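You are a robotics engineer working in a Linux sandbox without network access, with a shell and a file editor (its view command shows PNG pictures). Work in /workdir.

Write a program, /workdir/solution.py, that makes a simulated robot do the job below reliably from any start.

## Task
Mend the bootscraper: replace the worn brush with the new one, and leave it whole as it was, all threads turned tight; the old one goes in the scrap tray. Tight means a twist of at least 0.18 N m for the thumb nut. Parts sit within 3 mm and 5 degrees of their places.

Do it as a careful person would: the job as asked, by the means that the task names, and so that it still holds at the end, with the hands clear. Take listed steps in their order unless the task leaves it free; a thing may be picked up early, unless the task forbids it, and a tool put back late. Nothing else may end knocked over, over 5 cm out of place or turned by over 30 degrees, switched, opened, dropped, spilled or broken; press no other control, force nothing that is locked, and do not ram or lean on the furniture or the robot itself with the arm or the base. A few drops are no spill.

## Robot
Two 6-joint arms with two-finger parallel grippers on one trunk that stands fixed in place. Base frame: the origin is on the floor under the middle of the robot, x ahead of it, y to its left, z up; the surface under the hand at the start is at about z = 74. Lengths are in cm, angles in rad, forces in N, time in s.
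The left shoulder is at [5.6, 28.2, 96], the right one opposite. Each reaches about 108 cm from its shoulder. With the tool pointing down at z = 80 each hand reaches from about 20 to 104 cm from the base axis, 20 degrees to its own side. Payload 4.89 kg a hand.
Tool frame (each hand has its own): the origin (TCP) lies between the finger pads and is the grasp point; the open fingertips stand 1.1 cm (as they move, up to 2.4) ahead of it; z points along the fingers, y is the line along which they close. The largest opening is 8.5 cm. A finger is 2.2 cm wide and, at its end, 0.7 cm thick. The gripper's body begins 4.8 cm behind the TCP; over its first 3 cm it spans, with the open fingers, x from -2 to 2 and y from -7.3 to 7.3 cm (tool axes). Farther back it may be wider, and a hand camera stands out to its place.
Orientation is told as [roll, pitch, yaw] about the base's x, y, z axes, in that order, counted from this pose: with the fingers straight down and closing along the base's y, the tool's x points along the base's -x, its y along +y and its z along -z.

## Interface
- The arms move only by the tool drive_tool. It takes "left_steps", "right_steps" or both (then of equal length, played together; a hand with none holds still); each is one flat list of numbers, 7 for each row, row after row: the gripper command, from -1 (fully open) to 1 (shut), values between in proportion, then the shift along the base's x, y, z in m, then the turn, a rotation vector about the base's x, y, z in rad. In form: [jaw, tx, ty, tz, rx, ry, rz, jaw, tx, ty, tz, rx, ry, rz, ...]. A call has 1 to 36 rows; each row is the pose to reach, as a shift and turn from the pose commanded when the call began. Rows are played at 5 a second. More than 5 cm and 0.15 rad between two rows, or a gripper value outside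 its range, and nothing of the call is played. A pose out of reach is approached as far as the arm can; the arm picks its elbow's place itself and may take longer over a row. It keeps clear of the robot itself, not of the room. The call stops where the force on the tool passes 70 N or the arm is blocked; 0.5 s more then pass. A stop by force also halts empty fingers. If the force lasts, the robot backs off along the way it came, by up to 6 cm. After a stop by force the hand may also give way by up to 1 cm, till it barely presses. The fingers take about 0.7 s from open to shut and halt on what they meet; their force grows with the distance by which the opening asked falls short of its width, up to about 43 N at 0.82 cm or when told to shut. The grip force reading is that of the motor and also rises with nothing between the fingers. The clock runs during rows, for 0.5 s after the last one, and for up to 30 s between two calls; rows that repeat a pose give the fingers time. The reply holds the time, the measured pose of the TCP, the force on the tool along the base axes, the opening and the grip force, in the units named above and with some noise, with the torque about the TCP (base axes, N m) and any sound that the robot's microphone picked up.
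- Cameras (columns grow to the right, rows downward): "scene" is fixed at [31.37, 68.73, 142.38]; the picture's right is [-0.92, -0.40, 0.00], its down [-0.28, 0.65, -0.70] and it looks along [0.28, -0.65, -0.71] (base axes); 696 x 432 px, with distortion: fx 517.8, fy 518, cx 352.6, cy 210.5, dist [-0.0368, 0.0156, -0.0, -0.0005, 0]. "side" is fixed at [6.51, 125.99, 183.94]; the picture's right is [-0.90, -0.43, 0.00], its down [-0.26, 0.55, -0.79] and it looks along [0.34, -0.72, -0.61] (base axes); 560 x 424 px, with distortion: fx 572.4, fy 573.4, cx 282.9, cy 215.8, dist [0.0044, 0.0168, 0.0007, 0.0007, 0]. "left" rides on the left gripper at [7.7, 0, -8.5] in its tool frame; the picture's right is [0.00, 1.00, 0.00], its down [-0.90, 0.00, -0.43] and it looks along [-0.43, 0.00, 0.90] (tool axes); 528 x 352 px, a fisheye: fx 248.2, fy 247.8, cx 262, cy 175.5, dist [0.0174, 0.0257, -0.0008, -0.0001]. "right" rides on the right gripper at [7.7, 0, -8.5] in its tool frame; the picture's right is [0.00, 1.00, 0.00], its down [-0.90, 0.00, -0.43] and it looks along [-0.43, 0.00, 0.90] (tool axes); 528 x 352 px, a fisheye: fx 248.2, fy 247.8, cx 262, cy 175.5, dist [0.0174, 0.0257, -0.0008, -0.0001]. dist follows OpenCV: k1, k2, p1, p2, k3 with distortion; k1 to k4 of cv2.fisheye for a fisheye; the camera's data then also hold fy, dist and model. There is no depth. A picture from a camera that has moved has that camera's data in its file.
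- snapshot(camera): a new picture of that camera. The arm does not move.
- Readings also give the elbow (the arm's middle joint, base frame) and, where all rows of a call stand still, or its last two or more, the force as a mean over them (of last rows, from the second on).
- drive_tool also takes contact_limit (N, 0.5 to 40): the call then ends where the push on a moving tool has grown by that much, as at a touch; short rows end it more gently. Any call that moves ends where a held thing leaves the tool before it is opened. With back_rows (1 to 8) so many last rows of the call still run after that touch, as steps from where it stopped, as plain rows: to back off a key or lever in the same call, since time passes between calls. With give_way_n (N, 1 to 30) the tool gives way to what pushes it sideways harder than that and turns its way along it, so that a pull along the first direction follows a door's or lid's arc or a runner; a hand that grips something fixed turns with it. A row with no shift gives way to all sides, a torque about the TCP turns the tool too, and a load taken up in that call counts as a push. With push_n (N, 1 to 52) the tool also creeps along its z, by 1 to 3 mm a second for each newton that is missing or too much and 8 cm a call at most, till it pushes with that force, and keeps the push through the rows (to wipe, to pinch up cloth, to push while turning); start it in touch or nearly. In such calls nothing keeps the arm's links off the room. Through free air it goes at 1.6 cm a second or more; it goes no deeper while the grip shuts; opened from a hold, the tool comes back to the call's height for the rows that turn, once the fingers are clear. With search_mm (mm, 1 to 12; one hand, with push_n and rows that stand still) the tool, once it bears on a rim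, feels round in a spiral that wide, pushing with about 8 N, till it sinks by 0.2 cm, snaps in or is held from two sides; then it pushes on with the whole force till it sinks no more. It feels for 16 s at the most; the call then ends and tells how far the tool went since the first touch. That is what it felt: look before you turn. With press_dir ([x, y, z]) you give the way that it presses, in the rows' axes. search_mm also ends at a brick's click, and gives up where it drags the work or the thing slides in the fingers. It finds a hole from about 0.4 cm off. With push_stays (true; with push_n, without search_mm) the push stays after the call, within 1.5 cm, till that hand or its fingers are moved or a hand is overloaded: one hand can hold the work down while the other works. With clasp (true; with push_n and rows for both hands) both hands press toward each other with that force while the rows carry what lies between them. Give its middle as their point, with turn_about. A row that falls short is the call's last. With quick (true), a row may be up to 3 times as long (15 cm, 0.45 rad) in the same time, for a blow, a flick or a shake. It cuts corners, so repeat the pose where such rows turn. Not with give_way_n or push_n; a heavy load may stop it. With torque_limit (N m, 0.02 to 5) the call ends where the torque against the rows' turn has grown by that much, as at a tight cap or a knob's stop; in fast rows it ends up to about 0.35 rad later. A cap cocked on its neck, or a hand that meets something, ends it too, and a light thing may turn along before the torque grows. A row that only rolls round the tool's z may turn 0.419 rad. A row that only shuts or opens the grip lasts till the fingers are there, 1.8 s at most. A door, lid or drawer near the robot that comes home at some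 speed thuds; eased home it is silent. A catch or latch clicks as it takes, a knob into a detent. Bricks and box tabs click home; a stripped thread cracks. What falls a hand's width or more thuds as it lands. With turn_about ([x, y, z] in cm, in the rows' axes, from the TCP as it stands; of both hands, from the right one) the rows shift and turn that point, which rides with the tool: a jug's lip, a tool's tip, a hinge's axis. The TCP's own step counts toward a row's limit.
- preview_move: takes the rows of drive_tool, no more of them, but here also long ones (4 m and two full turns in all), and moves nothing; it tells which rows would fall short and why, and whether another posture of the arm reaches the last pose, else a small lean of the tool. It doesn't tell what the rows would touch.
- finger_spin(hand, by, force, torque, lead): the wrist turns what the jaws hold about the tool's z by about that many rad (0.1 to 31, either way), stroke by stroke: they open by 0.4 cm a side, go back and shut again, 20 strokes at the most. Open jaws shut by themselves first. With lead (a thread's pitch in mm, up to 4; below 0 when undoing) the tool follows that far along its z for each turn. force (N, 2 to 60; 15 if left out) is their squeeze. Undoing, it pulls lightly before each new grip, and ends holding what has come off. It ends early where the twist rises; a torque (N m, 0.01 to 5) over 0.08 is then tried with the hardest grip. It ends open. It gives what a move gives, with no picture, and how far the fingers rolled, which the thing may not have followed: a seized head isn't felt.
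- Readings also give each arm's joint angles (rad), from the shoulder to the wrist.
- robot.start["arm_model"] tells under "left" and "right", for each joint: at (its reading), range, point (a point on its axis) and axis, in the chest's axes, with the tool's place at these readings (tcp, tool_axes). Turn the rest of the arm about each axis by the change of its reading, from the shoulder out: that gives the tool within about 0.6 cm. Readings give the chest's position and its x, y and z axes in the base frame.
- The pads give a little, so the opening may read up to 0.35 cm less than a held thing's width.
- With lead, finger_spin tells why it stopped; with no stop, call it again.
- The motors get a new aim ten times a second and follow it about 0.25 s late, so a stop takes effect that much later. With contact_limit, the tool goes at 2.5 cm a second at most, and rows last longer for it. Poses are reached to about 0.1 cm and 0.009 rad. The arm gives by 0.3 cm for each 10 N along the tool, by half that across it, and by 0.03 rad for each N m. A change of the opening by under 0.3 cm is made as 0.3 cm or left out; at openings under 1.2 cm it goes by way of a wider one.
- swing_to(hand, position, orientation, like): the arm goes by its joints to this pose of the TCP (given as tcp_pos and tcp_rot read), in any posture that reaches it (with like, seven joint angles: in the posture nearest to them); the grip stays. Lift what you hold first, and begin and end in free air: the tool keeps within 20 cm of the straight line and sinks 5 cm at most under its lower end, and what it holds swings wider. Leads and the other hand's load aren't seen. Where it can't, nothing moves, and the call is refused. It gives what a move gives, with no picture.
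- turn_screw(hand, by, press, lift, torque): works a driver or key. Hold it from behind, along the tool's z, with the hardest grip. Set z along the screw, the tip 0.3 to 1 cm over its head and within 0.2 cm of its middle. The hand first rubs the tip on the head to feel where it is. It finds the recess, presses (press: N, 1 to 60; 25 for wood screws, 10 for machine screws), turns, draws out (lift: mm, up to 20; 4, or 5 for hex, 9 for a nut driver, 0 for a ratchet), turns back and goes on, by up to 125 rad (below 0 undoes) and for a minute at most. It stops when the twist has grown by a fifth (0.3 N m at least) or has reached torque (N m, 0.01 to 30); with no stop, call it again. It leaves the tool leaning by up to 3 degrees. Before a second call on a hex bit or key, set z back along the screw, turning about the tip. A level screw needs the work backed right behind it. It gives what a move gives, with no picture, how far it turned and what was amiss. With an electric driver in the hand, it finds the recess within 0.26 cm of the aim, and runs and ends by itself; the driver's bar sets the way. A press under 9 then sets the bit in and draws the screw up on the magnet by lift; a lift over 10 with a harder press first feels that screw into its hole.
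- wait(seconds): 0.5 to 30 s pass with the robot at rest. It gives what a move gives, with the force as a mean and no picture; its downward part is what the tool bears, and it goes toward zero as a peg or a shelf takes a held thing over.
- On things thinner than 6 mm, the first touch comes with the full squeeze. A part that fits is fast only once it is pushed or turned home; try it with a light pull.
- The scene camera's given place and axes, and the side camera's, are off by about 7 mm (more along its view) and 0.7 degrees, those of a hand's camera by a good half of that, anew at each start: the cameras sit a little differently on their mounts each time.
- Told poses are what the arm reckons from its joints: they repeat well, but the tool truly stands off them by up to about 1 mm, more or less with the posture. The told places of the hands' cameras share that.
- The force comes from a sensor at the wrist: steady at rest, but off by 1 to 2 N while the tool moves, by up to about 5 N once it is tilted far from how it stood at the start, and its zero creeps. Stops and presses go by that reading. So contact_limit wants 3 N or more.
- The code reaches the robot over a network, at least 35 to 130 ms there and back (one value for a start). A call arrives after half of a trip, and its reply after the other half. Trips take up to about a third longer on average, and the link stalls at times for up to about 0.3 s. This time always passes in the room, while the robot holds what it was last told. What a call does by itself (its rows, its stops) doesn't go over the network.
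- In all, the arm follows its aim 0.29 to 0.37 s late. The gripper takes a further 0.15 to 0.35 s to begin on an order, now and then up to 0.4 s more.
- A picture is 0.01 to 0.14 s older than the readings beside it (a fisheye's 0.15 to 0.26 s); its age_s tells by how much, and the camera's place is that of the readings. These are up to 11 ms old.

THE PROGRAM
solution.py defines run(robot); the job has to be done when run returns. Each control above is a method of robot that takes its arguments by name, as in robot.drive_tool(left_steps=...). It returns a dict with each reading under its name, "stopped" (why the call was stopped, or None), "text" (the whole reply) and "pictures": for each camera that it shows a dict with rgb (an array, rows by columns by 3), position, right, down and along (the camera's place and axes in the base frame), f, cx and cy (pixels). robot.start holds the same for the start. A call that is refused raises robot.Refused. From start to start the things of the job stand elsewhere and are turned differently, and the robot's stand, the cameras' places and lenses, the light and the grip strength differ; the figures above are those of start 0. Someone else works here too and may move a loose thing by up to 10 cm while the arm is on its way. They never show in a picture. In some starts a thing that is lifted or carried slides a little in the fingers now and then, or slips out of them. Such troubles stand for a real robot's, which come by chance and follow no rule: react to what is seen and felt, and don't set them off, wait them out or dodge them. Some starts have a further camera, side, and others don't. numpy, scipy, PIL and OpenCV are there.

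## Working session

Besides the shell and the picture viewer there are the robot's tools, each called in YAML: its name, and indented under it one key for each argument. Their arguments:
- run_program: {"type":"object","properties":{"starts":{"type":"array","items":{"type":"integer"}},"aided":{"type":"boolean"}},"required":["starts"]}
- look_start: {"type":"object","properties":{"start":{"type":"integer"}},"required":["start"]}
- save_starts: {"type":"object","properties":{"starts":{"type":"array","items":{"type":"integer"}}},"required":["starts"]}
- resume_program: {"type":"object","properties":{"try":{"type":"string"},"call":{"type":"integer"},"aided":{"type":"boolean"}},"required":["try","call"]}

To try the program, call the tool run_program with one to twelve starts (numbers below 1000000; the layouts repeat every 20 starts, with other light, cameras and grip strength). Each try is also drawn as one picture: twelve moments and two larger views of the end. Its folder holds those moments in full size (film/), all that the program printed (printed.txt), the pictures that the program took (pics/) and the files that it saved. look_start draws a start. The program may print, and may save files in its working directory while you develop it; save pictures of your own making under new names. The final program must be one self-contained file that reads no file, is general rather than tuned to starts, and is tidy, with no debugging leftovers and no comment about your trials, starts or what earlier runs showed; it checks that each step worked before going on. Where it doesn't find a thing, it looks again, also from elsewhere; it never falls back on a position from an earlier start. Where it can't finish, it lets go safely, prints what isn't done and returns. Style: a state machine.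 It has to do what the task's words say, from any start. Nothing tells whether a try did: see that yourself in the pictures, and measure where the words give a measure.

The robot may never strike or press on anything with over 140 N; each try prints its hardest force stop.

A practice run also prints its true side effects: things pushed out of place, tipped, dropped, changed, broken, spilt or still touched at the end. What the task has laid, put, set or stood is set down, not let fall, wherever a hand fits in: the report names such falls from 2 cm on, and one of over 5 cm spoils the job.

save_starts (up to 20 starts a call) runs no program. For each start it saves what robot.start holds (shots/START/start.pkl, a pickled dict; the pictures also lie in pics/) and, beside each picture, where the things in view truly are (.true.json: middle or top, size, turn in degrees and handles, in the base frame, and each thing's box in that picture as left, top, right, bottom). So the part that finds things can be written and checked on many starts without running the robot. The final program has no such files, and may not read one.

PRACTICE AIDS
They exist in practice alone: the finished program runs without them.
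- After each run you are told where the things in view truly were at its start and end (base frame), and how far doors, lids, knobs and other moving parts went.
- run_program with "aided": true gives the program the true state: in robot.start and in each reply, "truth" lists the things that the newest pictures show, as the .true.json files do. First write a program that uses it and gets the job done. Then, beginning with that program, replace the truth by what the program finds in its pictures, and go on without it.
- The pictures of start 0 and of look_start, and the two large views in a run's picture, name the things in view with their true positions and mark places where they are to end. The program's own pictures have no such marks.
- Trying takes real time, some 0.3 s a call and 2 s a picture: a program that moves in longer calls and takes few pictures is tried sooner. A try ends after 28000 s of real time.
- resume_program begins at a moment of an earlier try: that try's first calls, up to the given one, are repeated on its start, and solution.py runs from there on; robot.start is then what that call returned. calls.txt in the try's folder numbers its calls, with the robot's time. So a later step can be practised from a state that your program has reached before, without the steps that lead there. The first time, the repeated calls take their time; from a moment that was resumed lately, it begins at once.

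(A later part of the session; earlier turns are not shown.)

```bash
cd /workdir && cat src/20_vision.py
```

```text
# ---------------------------------------------------------------- pictures

def box_points(x, y, z):
    """Points all over a box, given as three (low, high) ranges."""
    axes = [np.linspace(low, high, 5) for low, high in (x, y, z)]
    return np.stack(np.meshgrid(*axes), -1).reshape(-1, 3)


def gripper_boxes(opening):
    """Boxes round the fingers and the palm, in the tool frame."""
    tip, gap = fingertip(opening), opening / 2
    boxes = [box_points((-2.0, 2.0), (-4.0, 4.0), (-9.0, -4.8))]
    for side in (np.array([1, 1, 1]), np.array([1, -1, 1])):
        boxes += [side * box_points((-1.1, 1.1), (gap, gap + 0.8), (tip - 3.8, tip)),
                  side * box_points((-1.9, 1.9), (gap, gap + 2.8), (tip - 5.5, tip - 3.6)),
                  side * box_points((-1.9, 1.9), (gap / 2, 7.3), (-6.0, tip - 5.5))]
    return boxes


def hand_points(opening):
    """Points all over the gripper, in the frame of the hand's pose."""
    return np.vstack(gripper_boxes(opening)) @ TOOL_DOWN


def wall_boxes(frame):
    """Boxes round the two upright side brushes, in the base frame."""
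    return [frame.to_base(box_points((-WALL_END, WALL_END),
                                     (side * WALL_INSIDE, side * WALL_OUTSIDE),
                                     (0.0, WALL_HEIGHT))) for side in (1, -1)]


def told_pose(picture):
    axes = np.array([picture[k] for k in ("right", "down", "along")], float).T
    return np.array(picture["position"], float), Rotation.from_matrix(axes).as_matrix()


class Camera:
    """What is known of one camera: its colour cast, its seat on the hand and that seat's error."""

    def __init__(self, picture, tool=None):
        self.mount = np.zeros(6)
        self.mat_colour = None
        if tool is not None:
            place, axes = told_pose(picture)
            self.seat, self.seat_axes = tool.to_own(place), tool.axes.T @ axes

    @property
    def calibrated(self):
        return bool(self.mount.any())


class View:
    """One picture. For a hand camera, tool is the hand's pose and opening its opening."""

    def __init__(self, picture, camera, tool=None, opening=None):
        self.picture, self.camera, self.tool = picture, camera, tool
        self.rgb = np.asarray(picture["rgb"], np.float32)
        if tool is None:
            self.told_place, self.told_axes = told_pose(picture)
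        else:
            self.told_place, self.told_axes = tool.to_base(camera.seat), tool.axes @ camera.seat_axes
        self.fisheye = picture.get("model") == "fisheye"
        height, width = self.rgb.shape[:2]
        self.clear = np.zeros((height, width), np.float32)
        self.clear[2:-2, 2:-2] = 1
        if self.fisheye:
            rows, columns = np.mgrid[:height, :width]
            self.clear[np.hypot(columns - width / 2, rows - height / 2) > 0.52 * width] = 0
        if tool is not None:
            self.clear *= self.unhidden([tool.to_base(box @ TOOL_DOWN)
                                         for box in gripper_boxes(opening)], 8)
        self.colours = self._classify()

    def place(self, mount=None):
        mount = self.camera.mount if mount is None else mount
        return self.told_place + self.told_axes @ mount[:3]

    def along_sight(self, pose, rise):
        """The pose, raised along the line of sight to it."""
        sight = self.place() - pose.origin
        return Pose(pose.origin + sight * rise / sight[2], pose.yaw, pose.pitch, pose.roll)

    def project(self, points, mount=None):
        """The pixels of points in the base frame."""
        mount = self.camera.mount if mount is None else mount
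        axes = self.told_axes @ Rotation.from_rotvec(mount[3:]).as_matrix()
        x, y, z = np.moveaxis((points - self.place(mount)) @ axes, -1, 0)
        pic = self.picture
        k = pic.get("dist", np.zeros(5))
        if self.fisheye:
            radius = np.hypot(x, y) + 1e-9
            angle = np.arctan2(radius, z)
            scale = angle * np.polyval([k[3], k[2], k[1], k[0], 1], angle ** 2) / radius
            x, y = x * scale, y * scale
        else:
            x, y = (np.clip(c / np.maximum(z, 1e-3), -1.5, 1.5) for c in (x, y))
            r2 = x * x + y * y
            scale = np.polyval([k[4], k[1], k[0], 1], r2)
            x, y = (x * scale + 2 * k[2] * x * y + k[3] * (r2 + 2 * x * x),
                    y * scale + 2 * k[3] * x * y + k[2] * (r2 + 2 * y * y))
        return np.stack([pic["f"] * x + pic["cx"], pic.get("fy", pic["f"]) * y + pic["cy"]], -1)

    def unhidden(self, boxes, margin):
        """A mask that is 0 where the boxes show, widened by margin pixels."""
        mask = np.ones(self.rgb.shape[:2], np.uint8)
        for box in boxes:
            hull = cv2.convexHull(np.clip(self.project(box), -2000, 2000).astype(np.int32))
            cv2.fillConvexPoly(mask, hull, 0)
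            cv2.polylines(mask, [hull], True, 0, 2 * margin)
        return mask.astype(np.float32)

    def hues(self, shade):
        """The picture as two hue channels and its brightness, which counts by shade."""
        return self.rgb @ np.float32([[1.5, 0, shade], [-1.5, 0.9, shade], [0, -0.9, shade]])

    def _classify(self):
        """For each colour of the kit, how well each pixel has it; the mat sets the white point."""
        logs = np.log(cv2.GaussianBlur(self.rgb, (0, 0), 1.0) + 8)
        redness, yellowness = logs[..., 0] - logs[..., 1], logs[..., 1] - logs[..., 2]
        usable = (logs[..., 1] > np.log(58)) & (yellowness > -0.12) & (yellowness < 0.24)
        green = usable & (redness < -0.02) & (self.clear > 0)
        if green.sum() > 1500:
            green &= redness < np.percentile(redness[green], 20) + 0.05
            self.camera.mat_colour = np.median(logs[green], 0)
        mat = self.camera.mat_colour
        if mat is None:
            mat = np.log([115.0, 135.0, 122.0])
        a = redness - (mat[0] - mat[1])
        b = yellowness - (mat[1] - mat[2])
        light = logs[..., 1] - mat[1]
        warm = ramp(a, 0.26, 0.34) * ramp(a, 0.75, 0.6) * ramp(b, 0.04, 0.11) * ramp(b, 0.52, 0.4)
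        grey = ramp(a, 0.08, 0.16) * ramp(a, 0.42, 0.32) * ramp(np.abs(b), 0.18, 0.1)
        yellow = ramp(b, 0.38, 0.55) * ramp(a, 0.8, 0.6)
        glare = ramp(self.rgb[..., :2].min(-1), 228, 245)
        return {"red": ramp(a - b, 0.36, 0.55) * ramp(a, 0.4, 0.55),
                "warm": warm,
                "wood": np.maximum(warm * ramp(light, -0.05, 0.2), 0.7 * glare),
                "yellow": yellow,
                "brass": np.maximum(yellow, glare),
                "grey": grey * ramp(light, -1.1, -0.8) * ramp(light, 0.45, 0.25),
                "dark": grey * ramp(light, 0.05, -0.35)}


def sample(image, pixels):
    """The image's values at an array of pixels, 0 outside it."""
    pixels = np.asarray(pixels, np.float32)
    grid = pixels.reshape(len(pixels), -1, 2)
    values = cv2.remap(image, grid[..., 0].copy(), grid[..., 1].copy(), cv2.INTER_LINEAR)
    return values.reshape(pixels.shape[:-1] + image.shape[2:])


# ------------------------------------------------- finding things by colour
# A pattern is a list of patches: (colour, height over the top face, points).
# A colour with "not " before it must be missing there.

UNSEEN = 0.35


def grid(us, vs):
    return np.array([(u, v) for u in us for v in vs], float)


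def ring(radius, count):
    angles = np.arange(count) * 2 * np.pi / count
    return radius * np.stack([np.cos(angles), np.sin(angles)], -1)


def both_ends(colour, height, points):
    return [(colour, height, points), (colour, height, -points)]


def brush_patterns(back, tips, bristles):
    """A brush's patterns by its roll: upright it shows the bristles' tips, on either side their length."""
    patterns = {0.0: [(tips, 2.0, grid((-6, -4, -2, 0, 2, 4, 6), (-0.9, 0.9))),
                      *both_ends("not " + tips, 2.0, grid((-5, -2.5, 0, 2.5, 5), (3.4,))),
                      *both_ends(back, 0.0, grid((9.5, 10.4, 12.4), (-1.2, 1.2))),
                      ("not " + back, 0.0, np.vstack([grid((-12, -10, 10, 12), (-3.2, 3.2)),
                                                      grid((-14, 14), (-1, 0, 1))]))]}
    for side in (1, -1):
        patterns[side * np.pi / 2] = [(bristles, 2.0, grid((-6, -4, -2, 0, 2, 4, 6), (-1.5 * side, -2.3 * side))),
                                      ("not " + bristles, 2.0, grid((-11, -9, 9, 11), (-2.3 * side,))),
                                      (back, 2.4, grid((-5, -2.5, 0, 2.5, 5), (0,))),
                                      *both_ends(back, 2.4, grid((8, 9.5, 11, 12.2), (0,))),
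                                      ("not " + back, 2.4, grid((-12, -8, -4, 0, 4, 8, 12), (1.7 * side,))),
                                      ("not " + back, 2.4, grid((-14.2, 14.2), (0,)))]
    return patterns


FRAME_PATTERN = [*both_ends("red", 7.9, grid((-5, -2.5, 0, 2.5, 5), (5.8,))),
                 *both_ends("warm", 0.0, grid((10, 12, 14.2), (-8.2, -4, 4, 8.2))),
                 ("not warm", 0.0, np.vstack([grid((-16, 16), (-7, -3, 3, 7)),
                                              grid((-14, -11, 11, 14), (-10, 10))]))]
TRAY_PATTERN = [*both_ends("yellow", -0.5, grid((2, 6, 10, 13.6), (-4.3, -3.2, 3.2, 4.3))),
                *both_ends("not yellow", -0.5, grid((-12, -6, 0, 6, 12), (6.6,))),
                *both_ends("not yellow", -0.5, grid((15.8,), (-3, 0, 3)))]
NEW_BRUSH_PATTERNS = brush_patterns("wood", "red", "red")
WORN_BRUSH_PATTERNS = brush_patterns("grey", "dark", "grey")
NUT_PATTERN = [("brass", 0.0, ring(0.95, 10)),
               *both_ends("not brass", 0.0, ring(2.3, 12)[:6])]


def colour_at(views, colour, points):
    """How well the points (rows, columns, 3) show a colour, over all views that see them."""
    total, weight = 0.01 * UNSEEN, 0.01
    for view in views:
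        pixels = view.project(points)
        seen = sample(view.clear, pixels)
        value = sample(view.colours[colour.split()[-1]].astype(np.float32), pixels)
        total = total + seen * (1 - value if colour.startswith("not ") else value)
        weight = weight + seen
    return (total / weight).astype(np.float32)


def match(views, pattern, pose):
    """How well the pattern shows at this pose, from 0 to 1."""
    parts = [colour_at(views, colour, pose.to_base([[(*p, height) for p in points]])).mean()
             for colour, height, points in pattern]
    return float(np.prod(parts) ** (1 / len(parts)))


def search(views, pattern, middle, reach, yaws=np.arange(0, np.pi, np.pi / 60), cell=0.4):
    """The level pose within reach of middle at which the pattern shows best, and its match."""
    inner = int(reach / cell)
    border = int(max(np.linalg.norm(p, axis=1).max() for _, _, p in pattern) / cell) + 2
    offsets = np.arange(-inner - border, inner + border + 1) * cell
    plane = np.stack([*np.meshgrid(offsets, offsets, indexing="ij"),
                      np.zeros((len(offsets),) * 2)], -1) + middle
    maps = {key: cv2.GaussianBlur(colour_at(views, key[0], plane + key[1] * UP), (0, 0), 0.6)
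            for key in {patch[:2] for patch in pattern}}
    size, best, best_pose = 2 * inner + 1, -1.0, None
    for yaw in yaws:
        score = np.ones((size, size), np.float32)
        for colour, height, points in pattern:
            cells = np.rint(points @ turn([0, 0, yaw])[:2, :2].T / cell).astype(int) + border
            score *= sum(maps[colour, height][i:i + size, j:j + size] for i, j in cells) / len(cells)
        score = cv2.GaussianBlur(score, (0, 0), 0.8)
        i, j = np.unravel_index(score.argmax(), score.shape)
        if score[i, j] > best:
            best, best_pose = score[i, j], Pose(plane[i + border, j + border], yaw)
    return best_pose, match(views, pattern, best_pose)


# ------------------------------------------------ measuring things by edges
# An outline is an array of rows [point, outward direction] in the thing's own frame.

def straight_edge(start, end, outward, spacing):
    count = int(np.hypot(*np.subtract(end, start)) / spacing) + 1
    return np.array([(*p, 0, *outward, 0) for p in np.linspace(start, end, count)], float)


def round_edge(middle, radius, count, outward):
    return np.array([(*(middle + radius * d), 0, *(outward * d), 0) for d in ring(1, count)])


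def end_outline(length, width, start, corner, spacing):
    """The end of a rectangle's outline, from start on along x and without its corners."""
    x, y = length / 2, width / 2
    return np.vstack([straight_edge((x, corner - y), (x, y - corner), (1, 0), spacing),
                      straight_edge((start, y), (x - corner, y), (0, 1), spacing),
                      straight_edge((start, -y), (x - corner, -y), (0, -1), spacing)])


def with_other_end(outline):
    return np.vstack([outline, outline * [-1, -1, 1, -1, -1, 1]])


BOARD_OUTLINE = (with_other_end(end_outline(BOARD_LENGTH, BOARD_WIDTH, 7.0, 0.8, 0.4))
                 - [0, 0, BOARD_BEVEL, 0, 0, 0])
TRAY_OUTLINE = with_other_end(end_outline(TRAY_LENGTH, TRAY_WIDTH, 0.5, 1.5, 0.8))
# One end of a brush, about the middle of its hole, with the upper and the lower edges of its back.
END_EDGES = np.vstack([straight_edge((-1.5, -1.65), (-1.5, 1.65), (-1, 0), 0.18),
                       straight_edge((-1.15, 2), (3.0, 2), (0, 1), 0.17),
                       straight_edge((-1.15, -2), (3.0, -2), (0, -1), 0.17)])
HOLE_OUTLINE = round_edge((0, 0), HOLE_RADIUS, 28, -1)
END_OUTLINE = np.vstack([HOLE_OUTLINE, END_EDGES, END_EDGES - [0, 0, BRUSH_BACK, 0, 0, 0]])
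END_FACE = np.array([(u, v, 0) for u, v in grid(np.arange(-1, 2.6, 0.35), np.linspace(-1.5, 1.5, 9))
                     if np.hypot(u, v) > 1.0])
HOLE_SHIFTS = np.array([(u, v, 0) for u, v in grid(np.arange(-2, 2, 0.08), np.arange(-1.2, 1.2, 0.08))])
FLANK_EDGES = with_other_end(np.vstack([straight_edge((13, -0.5), (13, 0.5), (1, 0), 0.05),
                                        straight_edge((0.2, 0.8), (12.6, 0.8), (0, 1), 0.4),
                                        straight_edge((0.2, -0.8), (12.6, -0.8), (0, -1), 0.4)]))
FLANK_OUTLINE = np.vstack([FLANK_EDGES, FLANK_EDGES[np.abs(FLANK_EDGES[:, 0]) > 8] - [0, 0, BRUSH_WIDTH, 0, 0, 0]])
NUT_OUTLINE = np.vstack([round_edge((0, 0), NUT_RADIUS, 40, 1),
                         round_edge((0, 0), NUT_BORE, 20, -1)])


def find_edges(view, hues, mask, outline, pose, mount, span):
    """Look across the outline for colour steps, up to span cm away.

    Gives the outline's points, the pixels of their steps, the directions
    across them, their weights, and how many points were in view.
    """
    points, outward = pose.to_base(outline[:, :3]), outline[:, 3:] @ pose.axes.T
    pixels = view.project(points, mount)
    along = view.project(points + 0.05 * np.cross(pose.axes[:, 2], outward), mount) - pixels
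    along /= np.linalg.norm(along, axis=1, keepdims=True) + 1e-9
    across = along[:, ::-1] * [1, -1]
    to_camera = view.place(mount) - points
    distance = np.linalg.norm(to_camera, axis=1)
    spans = np.maximum(span * view.picture["f"] / distance, 1.5)
    steps = np.arange(-np.ceil(spans.max()) - 4, np.ceil(spans.max()) + 4.1, 0.5)
    lines = pixels[:, None] + steps[:, None] * across[:, None]
    profile = sum(sample(hues, lines + shift * along[:, None]) for shift in (-1, 0, 1)) / 3
    profile = cv2.GaussianBlur(profile, (9, 1), 1.2)
    slope = np.linalg.norm(np.gradient(profile, 0.5, axis=1), axis=2)
    peak = np.zeros_like(slope, bool)
    peak[:, 1:-1] = (slope[:, 1:-1] >= slope[:, :-2]) & (slope[:, 1:-1] > slope[:, 2:])
    merit = slope * peak * (np.abs(steps) <= spans[:, None]) * np.exp(-(steps / spans[:, None]) ** 2)
    rows, best = np.arange(len(points)), np.clip(merit.argmax(1), 1, len(steps) - 2)
    before, top, after = (slope[rows, best + k] for k in (-1, 0, 1))
    shift = steps[best] + 0.25 * (before - after) / np.minimum(before - 2 * top + after, -1e-6)
    # Where a side face shows, so does its lower edge; with a second step so close, either counts less.
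    side_shows = np.sum(to_camera * outward, axis=1) > 0
    in_view = (sample(mask, pixels) > 0.99) & (side_shows | (outline[:, 2] > -1))
    found = in_view & (merit[rows, best] > 0) & (top > 3)
    weight = ramp(top, 0, 12) * np.where(side_shows, 0.4, 1.0)
    steps_at = pixels + shift[:, None] * across
    return outline[found, :3], steps_at[found], across[found], weight[found], int(in_view.sum())


# How far a fit may stray from its guess: along and about the thing's own axes.
FLAT = (3.0, 3.0, 1e-3, 1e-4, 1e-4, 0.3)
UPRIGHT = (3.0, 3.0, 3.0, 0.02, 0.02, 1e-4)
LYING = (1.0, 1.0, 2.0, 0.02, 0.02, 0.05)
TOPPLED = (1.0, 1.0, 2.0, 0.2, 0.05, 0.05)
ALIGNED = (1.0, 1.0, 1.0, 0.02, 0.01, 0.005)
HELD = (1.0, 0.3, 0.5, 0.003, 0.1, 0.003)
MOUNT_SLACK = (0.4, 0.4, 0.4, 0.008, 0.008, 0.008)

Fit = namedtuple("Fit", "share pose mount")
SHARE = attrgetter("share")


def fit(views, outline, guess, slack, spans=(0.7, 0.35, 0.15, 0.08), boxes=(), calibrate=False, shade=0.1):
    """Lay the outline on the views' edges; with calibrate, fit their camera's mount too.

    With little shade, shadows make weak edges, but so do the edges between a thing's own faces.
    The fit's share tells how much of the visible outline lies on an edge.
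    """
    images = [(view, view.hues(shade), view.clear * view.unhidden(boxes, 3)) for view in views]
    scales = np.r_[slack, MOUNT_SLACK if calibrate else ()]
    state = np.zeros(len(scales))

    def unpack(x):
        return guess @ Pose.from_vector(x), x[6:] if calibrate else None

    def misses(x):
        pose, mount = unpack(x)
        return np.concatenate([
            np.sum((view.project(pose.to_base(points), mount) - pixels) * across, axis=1)
            for view, (points, pixels, across, _, _) in zip(views, edges)])

    def costs(x):
        miss = misses(x)
        softened = np.sign(miss) * softness * np.sqrt(np.log1p((miss / softness) ** 2))
        return np.r_[softened * weights / 0.5, x / scales]

    for span in spans:
        edges = [find_edges(*image, outline, *unpack(state), span) for image in images]
        weights = np.concatenate([e[3] for e in edges])
        if len(weights) < 12:
            return Fit(0.0, guess, None)
        softness = max(0.5, 4 * span)
        state = least_squares(costs, state, x_scale=scales, max_nfev=12).x
    return Fit(float(np.sum(np.abs(misses(state)) < 1.0) / sum(e[4] for e in edges)), *unpack(state))


def best_fit(view, outline, guesses, slack, **options):
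    """The best of the fits that begin at these guesses; an earlier one wins a close contest."""
    best = None
    for guess in guesses:
        found = fit([view], outline, guess, slack, **options)
        if best is None or found.share > best.share + 0.03:
            best = found
        if best.share > 0.93:
            break
    return best


def hole_contrast(view, pose, shifts):
    """For each shift of a brush's end, how much its hole's rim stands out from the plain face round it."""
    slopes = np.gradient(cv2.GaussianBlur(view.hues(0.4), (0, 0), 1.0), axis=(0, 1))
    slope = np.linalg.norm(np.concatenate(slopes, -1), axis=-1)
    rim, face = (sample(slope, view.project(pose.to_base(shifts[:, None] + points)))
                 for points in (HOLE_OUTLINE[:, :3], END_FACE))
    return np.median(rim, axis=1) / (np.percentile(face, 80, axis=1) + 0.5)


def fit_from_hole(view, guess, slack):
    """Fit a brush's end beginning from its hole, which no shadow resembles; dim edges count by their brightness."""
    hole = guess @ Pose(HOLE_SHIFTS[hole_contrast(view, guess, HOLE_SHIFTS).argmax()])
    guesses = [view.along_sight(hole, rise * slack[2]) for rise in (0, 0.5, -0.5, 1, -1, 1.5, -1.5, 2)]
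    return best_fit(view, END_OUTLINE, guesses, slack, spans=(0.15, 0.08, 0.06), shade=0.7)


def fit_end(view, guesses, slack):
    """The pose of the hole in a brush's end, or None. The guesses are flat, but a fallen brush may be rolled."""
    found = best_fit(view, END_OUTLINE, guesses, slack, spans=(0.45, 0.22, 0.11, 0.06), shade=0.25)
    if found.share < 0.93:
        found = max(found, fit_from_hole(view, guesses[0], slack), key=SHARE)
    if found.share < 0.85:
        free_roll = (*slack[:3], 0.1, *slack[4:])
        rolled = max((fit_from_hole(view, guesses[0] @ leaning(roll), free_roll)
                      for roll in (0.25, -0.25, 0.55, -0.55, 0.85, -0.85)), key=SHARE)
        if rolled.share > found.share + 0.08:
            found = rolled
    if found.share > 0.65 and hole_contrast(view, found.pose, np.zeros((1, 3)))[0] > 1.25:
        return found.pose
    return None


def fit_flank(view, guesses, slack, least):
    """The pose of a brush that lies on its side, or None."""
    face = flank(guesses[0])
    found = best_fit(view, FLANK_OUTLINE, [guess @ face for guess in guesses], slack,
                     spans=(0.7, 0.45, 0.22, 0.11, 0.06), shade=0.25)
    return found.pose @ face.inverse if found.share > least else None
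```

```bash
cd /workdir && cat src/30_arm.py
```

```text
# ---------------------------------------------------------------- the arms

TRAVEL_Z = 89.5     # empty fingers pass over the side brushes
CLOSE_Z = 91.5      # the scraper's board fills the picture
LOOK_Z = 99.0       # a whole brush is in the picture
HIGH_Z = 106.0      # over all that stands on the table


class Setback(Exception):
    """A step didn't work."""


class Arm:
    """One arm with its gripper and camera.

    Its aim is the pose last commanded, from which each call counts its rows.
    Its load is the width of what it holds, or None.
    """

    def __init__(self, robot, name):
        self.robot, self.name, self.readings = robot, name, robot.start
        self.shoulder = np.add(robot.start["chest position"], robot.start["arm_model"][name]["point"][0])
        self.side = np.sign(self.shoulder[1])
        self.jaw, self.load, self.aim, self.home = -1.0, None, self.pose, self.pose
        self.camera = Camera(robot.start["pictures"][name], self.pose)

    def read(self, reading):
        return np.array(self.readings[f"{self.name}_{reading}"], float)

    @property
    def pose(self):
        return self.unwound(Pose.from_vector([*self.read("tcp_pos"), *self.read("tcp_rot")]))

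    @property
    def opening(self):
        return float(self.read("gripper_width"))

    # What the arm can reach

    def bearing(self, point):
        """The hand's yaw at this point with the wrist in the middle of its range."""
        x, y = (point - self.shoulder)[:2]
        return np.arctan2(y, x) + self.side * np.arcsin(min(1.0, WRIST_ASIDE / np.hypot(x, y)))

    def unwound(self, pose):
        """The pose with its yaw counted as the wrist has to turn to it."""
        bearing = self.bearing(pose.origin)
        return Pose(pose.origin, bearing + wrap(pose.yaw - bearing), pose.pitch, pose.roll)

    def nearest_reachable(self, pose, spare=0.0):
        rise = pose.origin[2] + WRIST_ABOVE - self.shoulder[2]
        ahead = WRIST_BEHIND + np.sqrt(max((ARM_STRETCH - spare) ** 2 - rise ** 2, 0.0))
        share = min(1.0, np.hypot(ahead, WRIST_ASIDE) / apart(pose.origin, self.shoulder))
        origin = at_height(self.shoulder + share * (pose.origin - self.shoulder), pose.origin[2])
        bearing = self.bearing(origin)
        yaw = bearing + np.clip(wrap(pose.yaw - bearing), -WRIST_RANGE, WRIST_RANGE)
        return Pose(origin, yaw, pose.pitch, pose.roll)

    def reaches(self, pose):
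        return np.allclose(self.nearest_reachable(pose).vector, self.unwound(pose).vector)

    # Moving

    def take_readings(self, reply, aim=None):
        """Keep a reply's readings; without an aim that still holds, the pose stands in for it."""
        self.readings = reply
        self.aim = aim if aim is not None and not reply["stopped"] else self.pose
        if self.load is not None and (self.opening < self.load - 0.7 or "left the tool" in str(reply["stopped"])):
            self.load = None
            raise Setback(f"the {self.name} hand lost what it held")
        return reply["stopped"]

    def drive(self, poses, **options):
        """Play one row for each pose. Gives why the call was stopped, or None."""
        steps = []
        for pose in poses:
            rotation = Rotation.from_matrix(pose.axes @ self.aim.axes.T).as_rotvec()
            steps += [self.jaw, *(pose.origin - self.aim.origin) / 100, *rotation]
        reply = self.robot.drive_tool(**{f"{self.name}_steps": [float(s) for s in steps]}, **options)
        return self.take_readings(reply, poses[-1])

    def feel_way(self, *poses, step, limit=None):
        """Go straight through the poses; tells whether something stopped the hand on the way."""
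        path = path_through([self.aim, *map(self.unwound, poses)], step)
        path.append(path[-1])
        options = {} if limit is None else {"contact_limit": limit}
        for rows in np.array_split(np.array(path), len(path) // 24 + 1):
            if self.drive(list(rows), **options):
                return True
            if np.linalg.norm(self.pose.origin - self.aim.origin) > 1.0:
                self.aim = self.pose
                raise Setback(f"the {self.name} hand fell short")
        return False

    def move(self, *poses, step=4.0, limit=None):
        if self.feel_way(*poses, step=step, limit=limit):
            raise Setback(f"the {self.name} hand met something")

    def rise(self, z):
        if self.aim.origin[2] < z - 0.1:
            above = Pose(at_height(self.aim.origin, z), self.aim.yaw, self.aim.pitch, self.aim.roll)
            self.move(self.nearest_reachable(above), step=3.0)

    def travel(self, pose, opening):
        """Take the empty hand up, over and down to a pose, and set its opening on the way."""
        self.rise(TRAVEL_Z)
        self.jaw = max(-1.0, 1 - 2 * opening / FULL_OPENING)
        self.move(self.nearest_reachable(pose.levelled(max(pose.origin[2], TRAVEL_Z)), 1.0))
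        if pose.origin[2] < TRAVEL_Z:
            self.move(pose, step=1.0, limit=6)

    def park(self):
        place = Pose([self.shoulder[0] + 44, self.shoulder[1], HIGH_Z])
        if apart(self.aim.origin, place.origin) > 2:
            self.rise(LOOK_Z)
            self.move(place)

    def go_home(self):
        self.travel(self.home, FULL_OPENING)

    def settle(self):
        """Let the hand come to rest, and learn from where it rests what its aim is."""
        aim = self.aim
        self.take_readings(self.robot.wait(seconds=0.5), aim)
        self.aim = Pose.from_vector(aim.vector + 0.3 * (self.pose.vector - aim.vector))

    def true_up(self, pose):
        """Reach a pose with an exact yaw. The wrist ignores small turns, so it swings out and back."""
        self.move(pose, step=1.0)
        for _ in range(4):
            if abs(wrap(self.pose.yaw - pose.yaw)) < 0.002:
                return
            self.drive([self.aim @ Pose([0, 0, 0], 0.028)])
            self.drive([self.unwound(pose)])
            self.settle()

    # Gripping and looking

    def open(self, opening):
        self.jaw, self.load = max(-1.0, 1 - 2 * opening / FULL_OPENING), None
        self.drive([self.aim] * 3)

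    def grip(self, width):
        """Shut on a thing of this width."""
        self.jaw = 1.0
        self.drive([self.aim] * 3)
        if not -0.5 < self.opening - width < 0.4:
            self.open(width + 1.5)
            raise Setback(f"the {self.name} hand didn't get its grip")
        self.load = self.opening

    def let_go(self):
        """Set down what the hand holds, on whatever is under it, and ease the fingers."""
        if self.load is not None:
            self.feel_way(self.aim.raised(TABLE_Z + 2.0 - self.aim.origin[2]), step=0.2, limit=4)
        if self.jaw == 1.0:
            self.open(self.opening + 1.5)

    def spin(self, **options):
        """Turn a nut with the fingers. Gives why they stopped."""
        self.load = None
        return self.take_readings(self.robot.finger_spin(hand=self.name, **options)) or ""

    def look(self):
        self.settle()
        picture = self.robot.snapshot(camera=self.name)["pictures"][self.name]
        return View(picture, self.camera, self.pose, self.opening)

    def look_at(self, pose, z=LOOK_Z):
        """A view from above along this pose's yaw."""
        self.travel(Pose(at_height(pose.origin - 4 * heading(pose.yaw), z), pose.yaw), FULL_OPENING)
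        return self.look()
```

```bash
cd /workdir && sed -n 1,330p src/40_task.py
```

```text
# ----------------------------------------------------------------- the job

MAT_Z = TABLE_Z + MAT
BOARD_Z = MAT_Z + BOARD_HEIGHT
CARRY_Z = BOARD_Z + STUD_HEIGHT + 1.0 + BRUSH_BACK      # a brush or the nut passes over the stud
OVER_WALLS_Z = BOARD_Z + WALL_HEIGHT + 2.0 + BRUSH_BACK
ON_THREAD_Z = BOARD_Z + STUD_HEIGHT - 0.18 + NUT_HEIGHT  # a nut below this has the stud's tip in its bore
KIT_SPREAD = 24.0                                       # farther beside the scraper stands the leaflet

# Places in the tray's frame and in the scraper's, whose x points to the stud.
IN_TRAY = Pose([0, 0, TRAY_FLOOR - TRAY_HEIGHT + BRUSH_BACK])
SEAT = Pose([0, 0, BRUSH_BACK], np.pi)
NUT_SEAT = Pose([HOLE_AT, 0, BRUSH_BACK + NUT_HEIGHT], np.pi)
BRUSH_RESTS = [Pose([u, 0, BRUSH_BACK - BOARD_HEIGHT], np.pi / 2) for u in (23.0, 28.0)]
NUT_RESTS = [Pose([12.3, side * 6.2, NUT_HEIGHT], np.pi) for side in (1, -1)]

# How things lie in the hand; a brush is held by its near end and points away from the camera.
BRUSH_HOLDS, BRUSH_OPENING = [Pose([u, 0, -0.9]) for u in (8.8, 10.3, 11.8)], 5.6
NUT_HOLD, NUT_OPENING = Pose([0, 0, -1.0]), 4.2
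NEAR_HOLE, FAR_HOLE, FAR_END = (Pose([u, 0, 0]) for u in (-HOLE_AT, HOLE_AT, BRUSH_LENGTH / 2))
HOLES = np.array([NEAR_HOLE.origin, FAR_HOLE.origin])
UNDERSIDE = np.array([(u, v, -BRUSH_BACK) for u in np.linspace(-13, 13, 27) for v in (-2, 2)])

TWIST, PROOF_TWIST = 0.35, 0.25                         # N m: applied, and checked; 0.18 is asked for
VISITS_ALLOWED = 12


class Thing:
    """How a thing looks at each roll it may have, at about what height, and where it was last seen."""

    def __init__(self, name, patterns, z, measure, outline=None):
        self.name, self.patterns, self.z, self.measure, self.outline = name, patterns, z, measure, outline
        self.pose = None


class Job:
    """The state machine. Each state is a method that returns the next one.

    The states named look_at_... judge how far the work has come, and so check
    the steps before them. After a setback the hands set down what they hold,
    and the work goes on from the last of these states.
    """

    def __init__(self, robot):
        self.robot = robot
        self.fitter, self.remover = Arm(robot, "right"), Arm(robot, "left")
        self.scraper = Thing("scraper", {0.0: FRAME_PATTERN}, BOARD_Z, self.measure_flat, BOARD_OUTLINE)
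        self.tray = Thing("tray", {0.0: TRAY_PATTERN}, MAT_Z + TRAY_HEIGHT, self.measure_flat, TRAY_OUTLINE)
        self.worn = Thing("worn brush", WORN_BRUSH_PATTERNS, MAT_Z + BRUSH_BACK + 1.0, self.measure_brush)
        self.new = Thing("new brush", NEW_BRUSH_PATTERNS, MAT_Z + BRUSH_BACK + 1.0, self.measure_brush)
        self.nut = Thing("nut", {0.0: NUT_PATTERN}, BOARD_Z + NUT_HEIGHT, self.measure_nut)
        self.hold, self.lean = None, 0.0    # the held thing's pose in the hand, and apart from that its roll
        self.swings = cycle((0.0, 0.008, -0.008, 0.016, -0.016))
        self.to_do = {self.worn: "the worn brush isn't in the tray",
                      self.new: "the new brush isn't fitted",
                      self.nut: "the nut isn't tightened on the new brush"}

    def run(self):
        state = checkpoint = self.survey
        visits = Counter()
        while state is not None and visits[state] < VISITS_ALLOWED:
            visits[state] += 1
            if state.__name__.startswith("look_at"):
                checkpoint = state
            try:
                state = state()
            except (Setback, self.robot.Refused) as setback:
                print(f"{state.__name__}: {setback}")
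                self.with_both_arms(Arm.let_go)
                state = checkpoint
        for action in (Arm.let_go, Arm.park, Arm.go_home):
            self.with_both_arms(action)
        print("Not done: " + "; ".join(self.to_do.values()) if self.to_do else
              f"Done. The nut bears a twist of {PROOF_TWIST} N m without turning.")

    def with_both_arms(self, action):
        for arm in (self.fitter, self.remover):
            try:
                action(arm)
            except (Setback, self.robot.Refused) as setback:
                print(f"{action.__name__}: {setback}")

    # States: getting to know the place

    def survey(self):
        """Find the scraper roughly in the first pictures."""
        pictures, middle = self.robot.start["pictures"], np.array([65.0, 0.0, BOARD_Z])
        hands = [View(pictures[arm.name], arm.camera, arm.pose, arm.opening)
                 for arm in (self.fitter, self.remover)]
        scene = [View(pictures["scene"], Camera(pictures["scene"]))]
        pose, _ = max((search(views, FRAME_PATTERN, middle, 45, cell=0.5) for views in (hands, scene)),
                      key=lambda found: found[1])
        self.scraper.pose = pose.facing(-np.pi / 2)
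        return self.look_at_scraper

    def look_at_scraper(self):
        """Calibrate the cameras; the hand at the nut's end of the scraper is to be the fitter."""
        for arm in (self.remover, self.fitter):
            if not arm.camera.calibrated:
                self.calibrate(arm)
        for _ in range(2):
            seat = self.frame @ NUT_SEAT
            self.remover.park()
            if search([self.fitter.look_at(seat)], NUT_PATTERN, seat.origin, 1.5, [0], 0.15)[1] > 0.7:
                self.nut.pose, self.worn.pose = seat, self.frame @ SEAT
                return self.look_at_nut_to_remove
            self.scraper.pose, self.fitter, self.remover = self.frame.reversed(), self.remover, self.fitter
        self.find(self.fitter, self.scraper)
        raise Setback("the nut doesn't show on either end")

    # States: taking the nut off

    def look_at_nut_to_remove(self):
        self.track_frame(self.fitter, self.find(self.fitter, self.nut))
        u, v, _ = self.frame.to_own(self.nut.pose.origin)
        if self.nut_on_stud():
            return self.unscrew_nut
        if abs(v) < 4.6 and abs(u) < BOARD_LENGTH / 2:
            self.straddle_nut()
            return self.lay_nut_aside
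        return self.look_at_worn_brush

    def unscrew_nut(self):
        arm = self.fitter
        self.straddle_nut()
        for _ in range(4):
            if "come off" in arm.spin(by=-25.0, lead=-THREAD_PITCH_MM, force=25, torque=1.0):
                return self.lay_nut_aside
        arm.open(NUT_OPENING)
        return self.look_at_nut_to_remove

    def lay_nut_aside(self):
        arm = self.fitter
        rest = min((self.frame @ rest for rest in NUT_RESTS), key=lambda p: apart(p.origin, arm.shoulder))
        arm.grip(2 * NUT_RADIUS)
        self.carry_nut(rest)
        self.set_down(arm, self.nut, rest)
        return self.look_at_nut_to_remove

    # States: scrapping the worn brush

    def look_at_worn_brush(self):
        arm = self.remover
        self.find(arm, self.tray)
        view = self.find(arm, self.worn)
        if self.in_tray(self.worn.pose):
            self.to_do.pop(self.worn, None)
            return self.look_at_new_brush
        self.track_frame(arm, view)
        return self.scrap_worn_brush

    def scrap_worn_brush(self):
        arm = self.remover
        self.tray.pose = self.tray.pose.facing(self.handy_yaw(arm))
        self.pick_brush(arm, self.worn)
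        self.bring_over(arm, self.worn, self.tray, IN_TRAY)
        self.set_down(arm, self.worn, self.tray.pose @ IN_TRAY)
        return self.look_at_worn_brush

    # States: fitting the new brush

    def look_at_new_brush(self):
        self.locate_frame(self.fitter)
        self.find(self.fitter, self.new)
        if self.is_seated(self.new.pose):
            self.to_do.pop(self.new, None)
            return self.look_at_nut_to_fit
        return self.fit_new_brush

    def fit_new_brush(self):
        """Each time that the far hole has missed the pin, the brush is swung another way about the stud."""
        arm = self.fitter
        self.pick_brush(arm, self.new)
        if abs(self.lean) > 0.08:
            return self.lay_new_brush_flat
        self.bring_over(arm, self.new, self.scraper, SEAT)
        seat = self.thread_on_stud(arm) @ NEAR_HOLE @ Pose([0, 0, 0], next(self.swings)) @ FAR_HOLE
        arm.true_up(seat.raised(PIN_HEIGHT + 0.4) @ self.hold.inverse)
        self.set_down(arm, self.new, seat)
        return self.look_at_new_brush

    def lay_new_brush_flat(self):
        """A brush that is held askew goes onto the mat, held end first, and turned back enough to settle flat."""
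        arm = self.fitter
        turned_back = Pose([0, 0, 0], pitch=-0.03, roll=np.clip(self.lean, -0.6, 0.6) - self.lean)
        rests = [(self.frame @ rest).facing(self.handy_yaw(arm)) for rest in BRUSH_RESTS]
        tools = [rest @ turned_back @ self.hold.inverse for rest in rests + [rest.reversed() for rest in rests]]
        rest = self.first_free_grip(arm, tools, arm.opening + 1.6) @ self.hold
        self.carry_brush(arm, self.new, rest)
        arm.move(rest.raised(3) @ self.hold.inverse, step=1.0)
        self.set_down(arm, self.new, rest)
        arm.move(arm.aim @ Pose(3 * UP), step=0.5)
        return self.look_at_new_brush

    # States: putting the nut back

    def look_at_nut_to_fit(self):
        self.track_frame(self.fitter, self.find(self.fitter, self.nut))
        self.straddle_nut()
        if self.nut_on_stud():
            return self.tighten_nut
        return self.start_nut if apart(self.hold.origin, NUT_HOLD.origin) < 0.1 else self.lay_nut_aside

    def start_nut(self):
        """Press the nut onto the stud, and feel round for the stud if it doesn't sink."""
        arm, seat = self.fitter, self.frame @ NUT_SEAT
        arm.grip(2 * NUT_RADIUS)
        self.carry_nut(seat)
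        arm.feel_way(seat.raised(0.3) @ self.hold.inverse, step=0.15, limit=3)
        for feeling_round in ({}, {"search_mm": 3}):
            stop = arm.drive([arm.aim] * 10, push_n=8, **feeling_round) or ""
            arm.aim, self.nut.pose = arm.pose, arm.pose @ self.hold
            if "sank" in stop or self.nut.pose.origin[2] < ON_THREAD_Z:
                return self.tighten_nut
        return self.lay_nut_aside

    def tighten_nut(self):
        for _ in range(4):
            if self.fitter.spin(by=25.0, lead=THREAD_PITCH_MM, force=20, torque=TWIST):
                break
        self.fitter.open(NUT_OPENING)
        return self.check_nut

    def check_nut(self):
        self.nut.pose = self.frame @ NUT_SEAT
        self.straddle_nut()
        if not self.bears_twist(self.fitter):
            raise Setback("the nut still turns")
        if self.nut.pose.origin[2] > (self.frame @ NUT_SEAT).origin[2] + 0.3:
            return self.unscrew_nut
        del self.to_do[self.nut]
        return None

    # Finding things

    @property
    def frame(self):
        return self.scraper.pose

    def inward_yaw(self, arm):
        """The direction along the scraper from this hand's end to its middle."""
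        return self.frame.reversed().yaw if arm is self.fitter else self.frame.yaw

    def handy_yaw(self, arm):
        """Midway between pointing away from the robot and pointing into the scraper."""
        return self.inward_yaw(arm) + arm.side * np.pi / 4

    def lookouts(self, arm, thing):
        """Where to look for a thing, from what height and how far around: where it was, then all over."""
        place = thing.pose
        if place is None:
            place = Pose(self.frame.origin - 27 * heading(self.inward_yaw(arm)), self.frame.yaw + np.pi / 2)
        else:
            yield place.facing(self.handy_yaw(arm)), LOOK_Z, 3
        yield place.facing(self.handy_yaw(arm)), LOOK_Z, 24
        yield Pose(place.origin, place.yaw + np.pi / 2).facing(self.handy_yaw(arm)), HIGH_Z, 24
        for x, y in ((55, 30), (75, 30), (75, 0), (55, 0), (55, -20)):
            yield Pose([x, arm.side * y, TABLE_Z]), HIGH_Z, 24

    def find(self, arm, thing):
        """Search for a thing's colours and measure its pose. Gives the view that shows it."""
        (self.remover if arm is self.fitter else self.fitter).park()
        for lookout, z, reach in self.lookouts(arm, thing):
            view = arm.look_at(lookout, z)
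            guesses = self.sightings(thing, view, lookout, reach, 0.7 if reach < 10 else 0.55)
            if not guesses:
                continue
            best = guesses[0].facing(self.handy_yaw(arm))
            if z != LOOK_Z or apart(best.origin, lookout.origin) > 2.5 or abs(np.sin(best.yaw - lookout.yaw)) > 0.3:
                view = arm.look_at(best)
                guesses = self.sightings(thing, view, best, 8, 0.4)
            for guess in guesses:
                pose = thing.measure(thing, view, guess, arm)
                if pose is not None:
                    thing.pose = pose if thing.pose is None else pose.facing(thing.pose.yaw)
                    return view
        raise Setback(f"the {thing.name} wasn't found")

    def sightings(self, thing, view, place, reach, least):
        """The poses near a place at which the thing's colours show well enough, the likeliest first."""
        options = dict(yaws=[self.inward_yaw(self.fitter)], cell=0.2) if thing is self.nut else {}
        found = []
        for roll, pattern in thing.patterns.items():
            pose, score = search([view], pattern, at_height(place.origin, thing.z), reach, **options)
            astray = thing is not self.scraper and abs(self.frame.to_own(pose.origin)[1]) > KIT_SPREAD
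            if not astray and score > (0.8 if roll else least):
                found.append((score - 0.05 * abs(roll), pose @ leaning(roll)))
        return [pose for _, pose in sorted(found, key=itemgetter(0), reverse=True)]

    def measure_flat(self, thing, view, guess, arm):
        """The pose of the scraper or the tray, or None."""
        guesses = [guess @ Pose([shift, 0, 0]) for shift in (0, -0.8, 0.8)]
        found = best_fit(view, thing.outline, guesses, FLAT, calibrate=not arm.camera.calibrated,
                         boxes=wall_boxes(guess if thing is self.scraper else self.frame))
        return found.pose if found.share > 0.65 else None

    def measure_nut(self, nut, view, guess, arm):
        """The nut's pose, or None. From afar its height is unsure, so it is taken to lie on what is there."""
        for z, length, width in ((BOARD_Z + BRUSH_BACK, BRUSH_LENGTH, BRUSH_WIDTH),
                                 (BOARD_Z, BOARD_LENGTH, BOARD_WIDTH), (MAT_Z, np.inf, np.inf)):
            guess = view.along_sight(guess, z + NUT_HEIGHT - guess.origin[2])
            if np.all(np.abs(self.frame.to_own(guess.origin)[:2]) < (length / 2, width / 2)):
                break
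        guesses = [guess @ Pose([*shift, 0]) for shift in np.vstack([[0, 0], ring(0.5, 6)])]
        found = best_fit(view, NUT_OUTLINE, guesses, FLAT, spans=(0.4, 0.2, 0.1))
        return found.pose if found.share > 0.65 else None

    def measure_brush(self, brush, view, guess, arm):
        """A brush's pose, or None. Unless it lies on its side, that takes a closer look at each of its ends."""
        if on_its_side(guess):
            return fit_flank(view, [view.along_sight(guess @ Pose([shift, 0, 0]), rise)
                                    for rise in (0, 1.2, -1.2) for shift in (0, -0.8, 0.8)], TOPPLED, 0.85)
        guess = guess.facing(self.handy_yaw(arm))
        close = arm.look_at(guess, TRAVEL_Z)
        near = fit_end(close, [close.along_sight(guess @ NEAR_HOLE @ Pose([shift, 0, 0]), rise)
                               for rise in (0, 2.5) for shift in (0, -0.5, 0.5, -1, 1, -1.5, 1.5)], LYING)
        if near is None:
            return None
        end = unrolled(near).levelled() @ FAR_HOLE @ FAR_HOLE
        far = fit_end(arm.look_at(end, TRAVEL_Z),
                      [(end @ Pose([0, shift, rise])).reversed()
                       for shift in (0, -0.5, 0.5) for rise in (0, 1.4, -1.4, 2.8, -2.8, 4.2, -4.2)], LYING)
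        if far is None or abs(np.linalg.norm(far.origin - near.origin) - 2 * HOLE_AT) > 0.6:
            return None
        x, y, z = far.origin - near.origin
        return Pose((near.origin + far.origin) / 2, np.arctan2(y, x), -np.arctan2(z, np.hypot(x, y)),
                    (near.roll - far.roll) / 2)

    def has_moved(self, thing, view):
        found = fit([view], thing.outline, thing.pose, FLAT, boxes=wall_boxes(self.frame))
```

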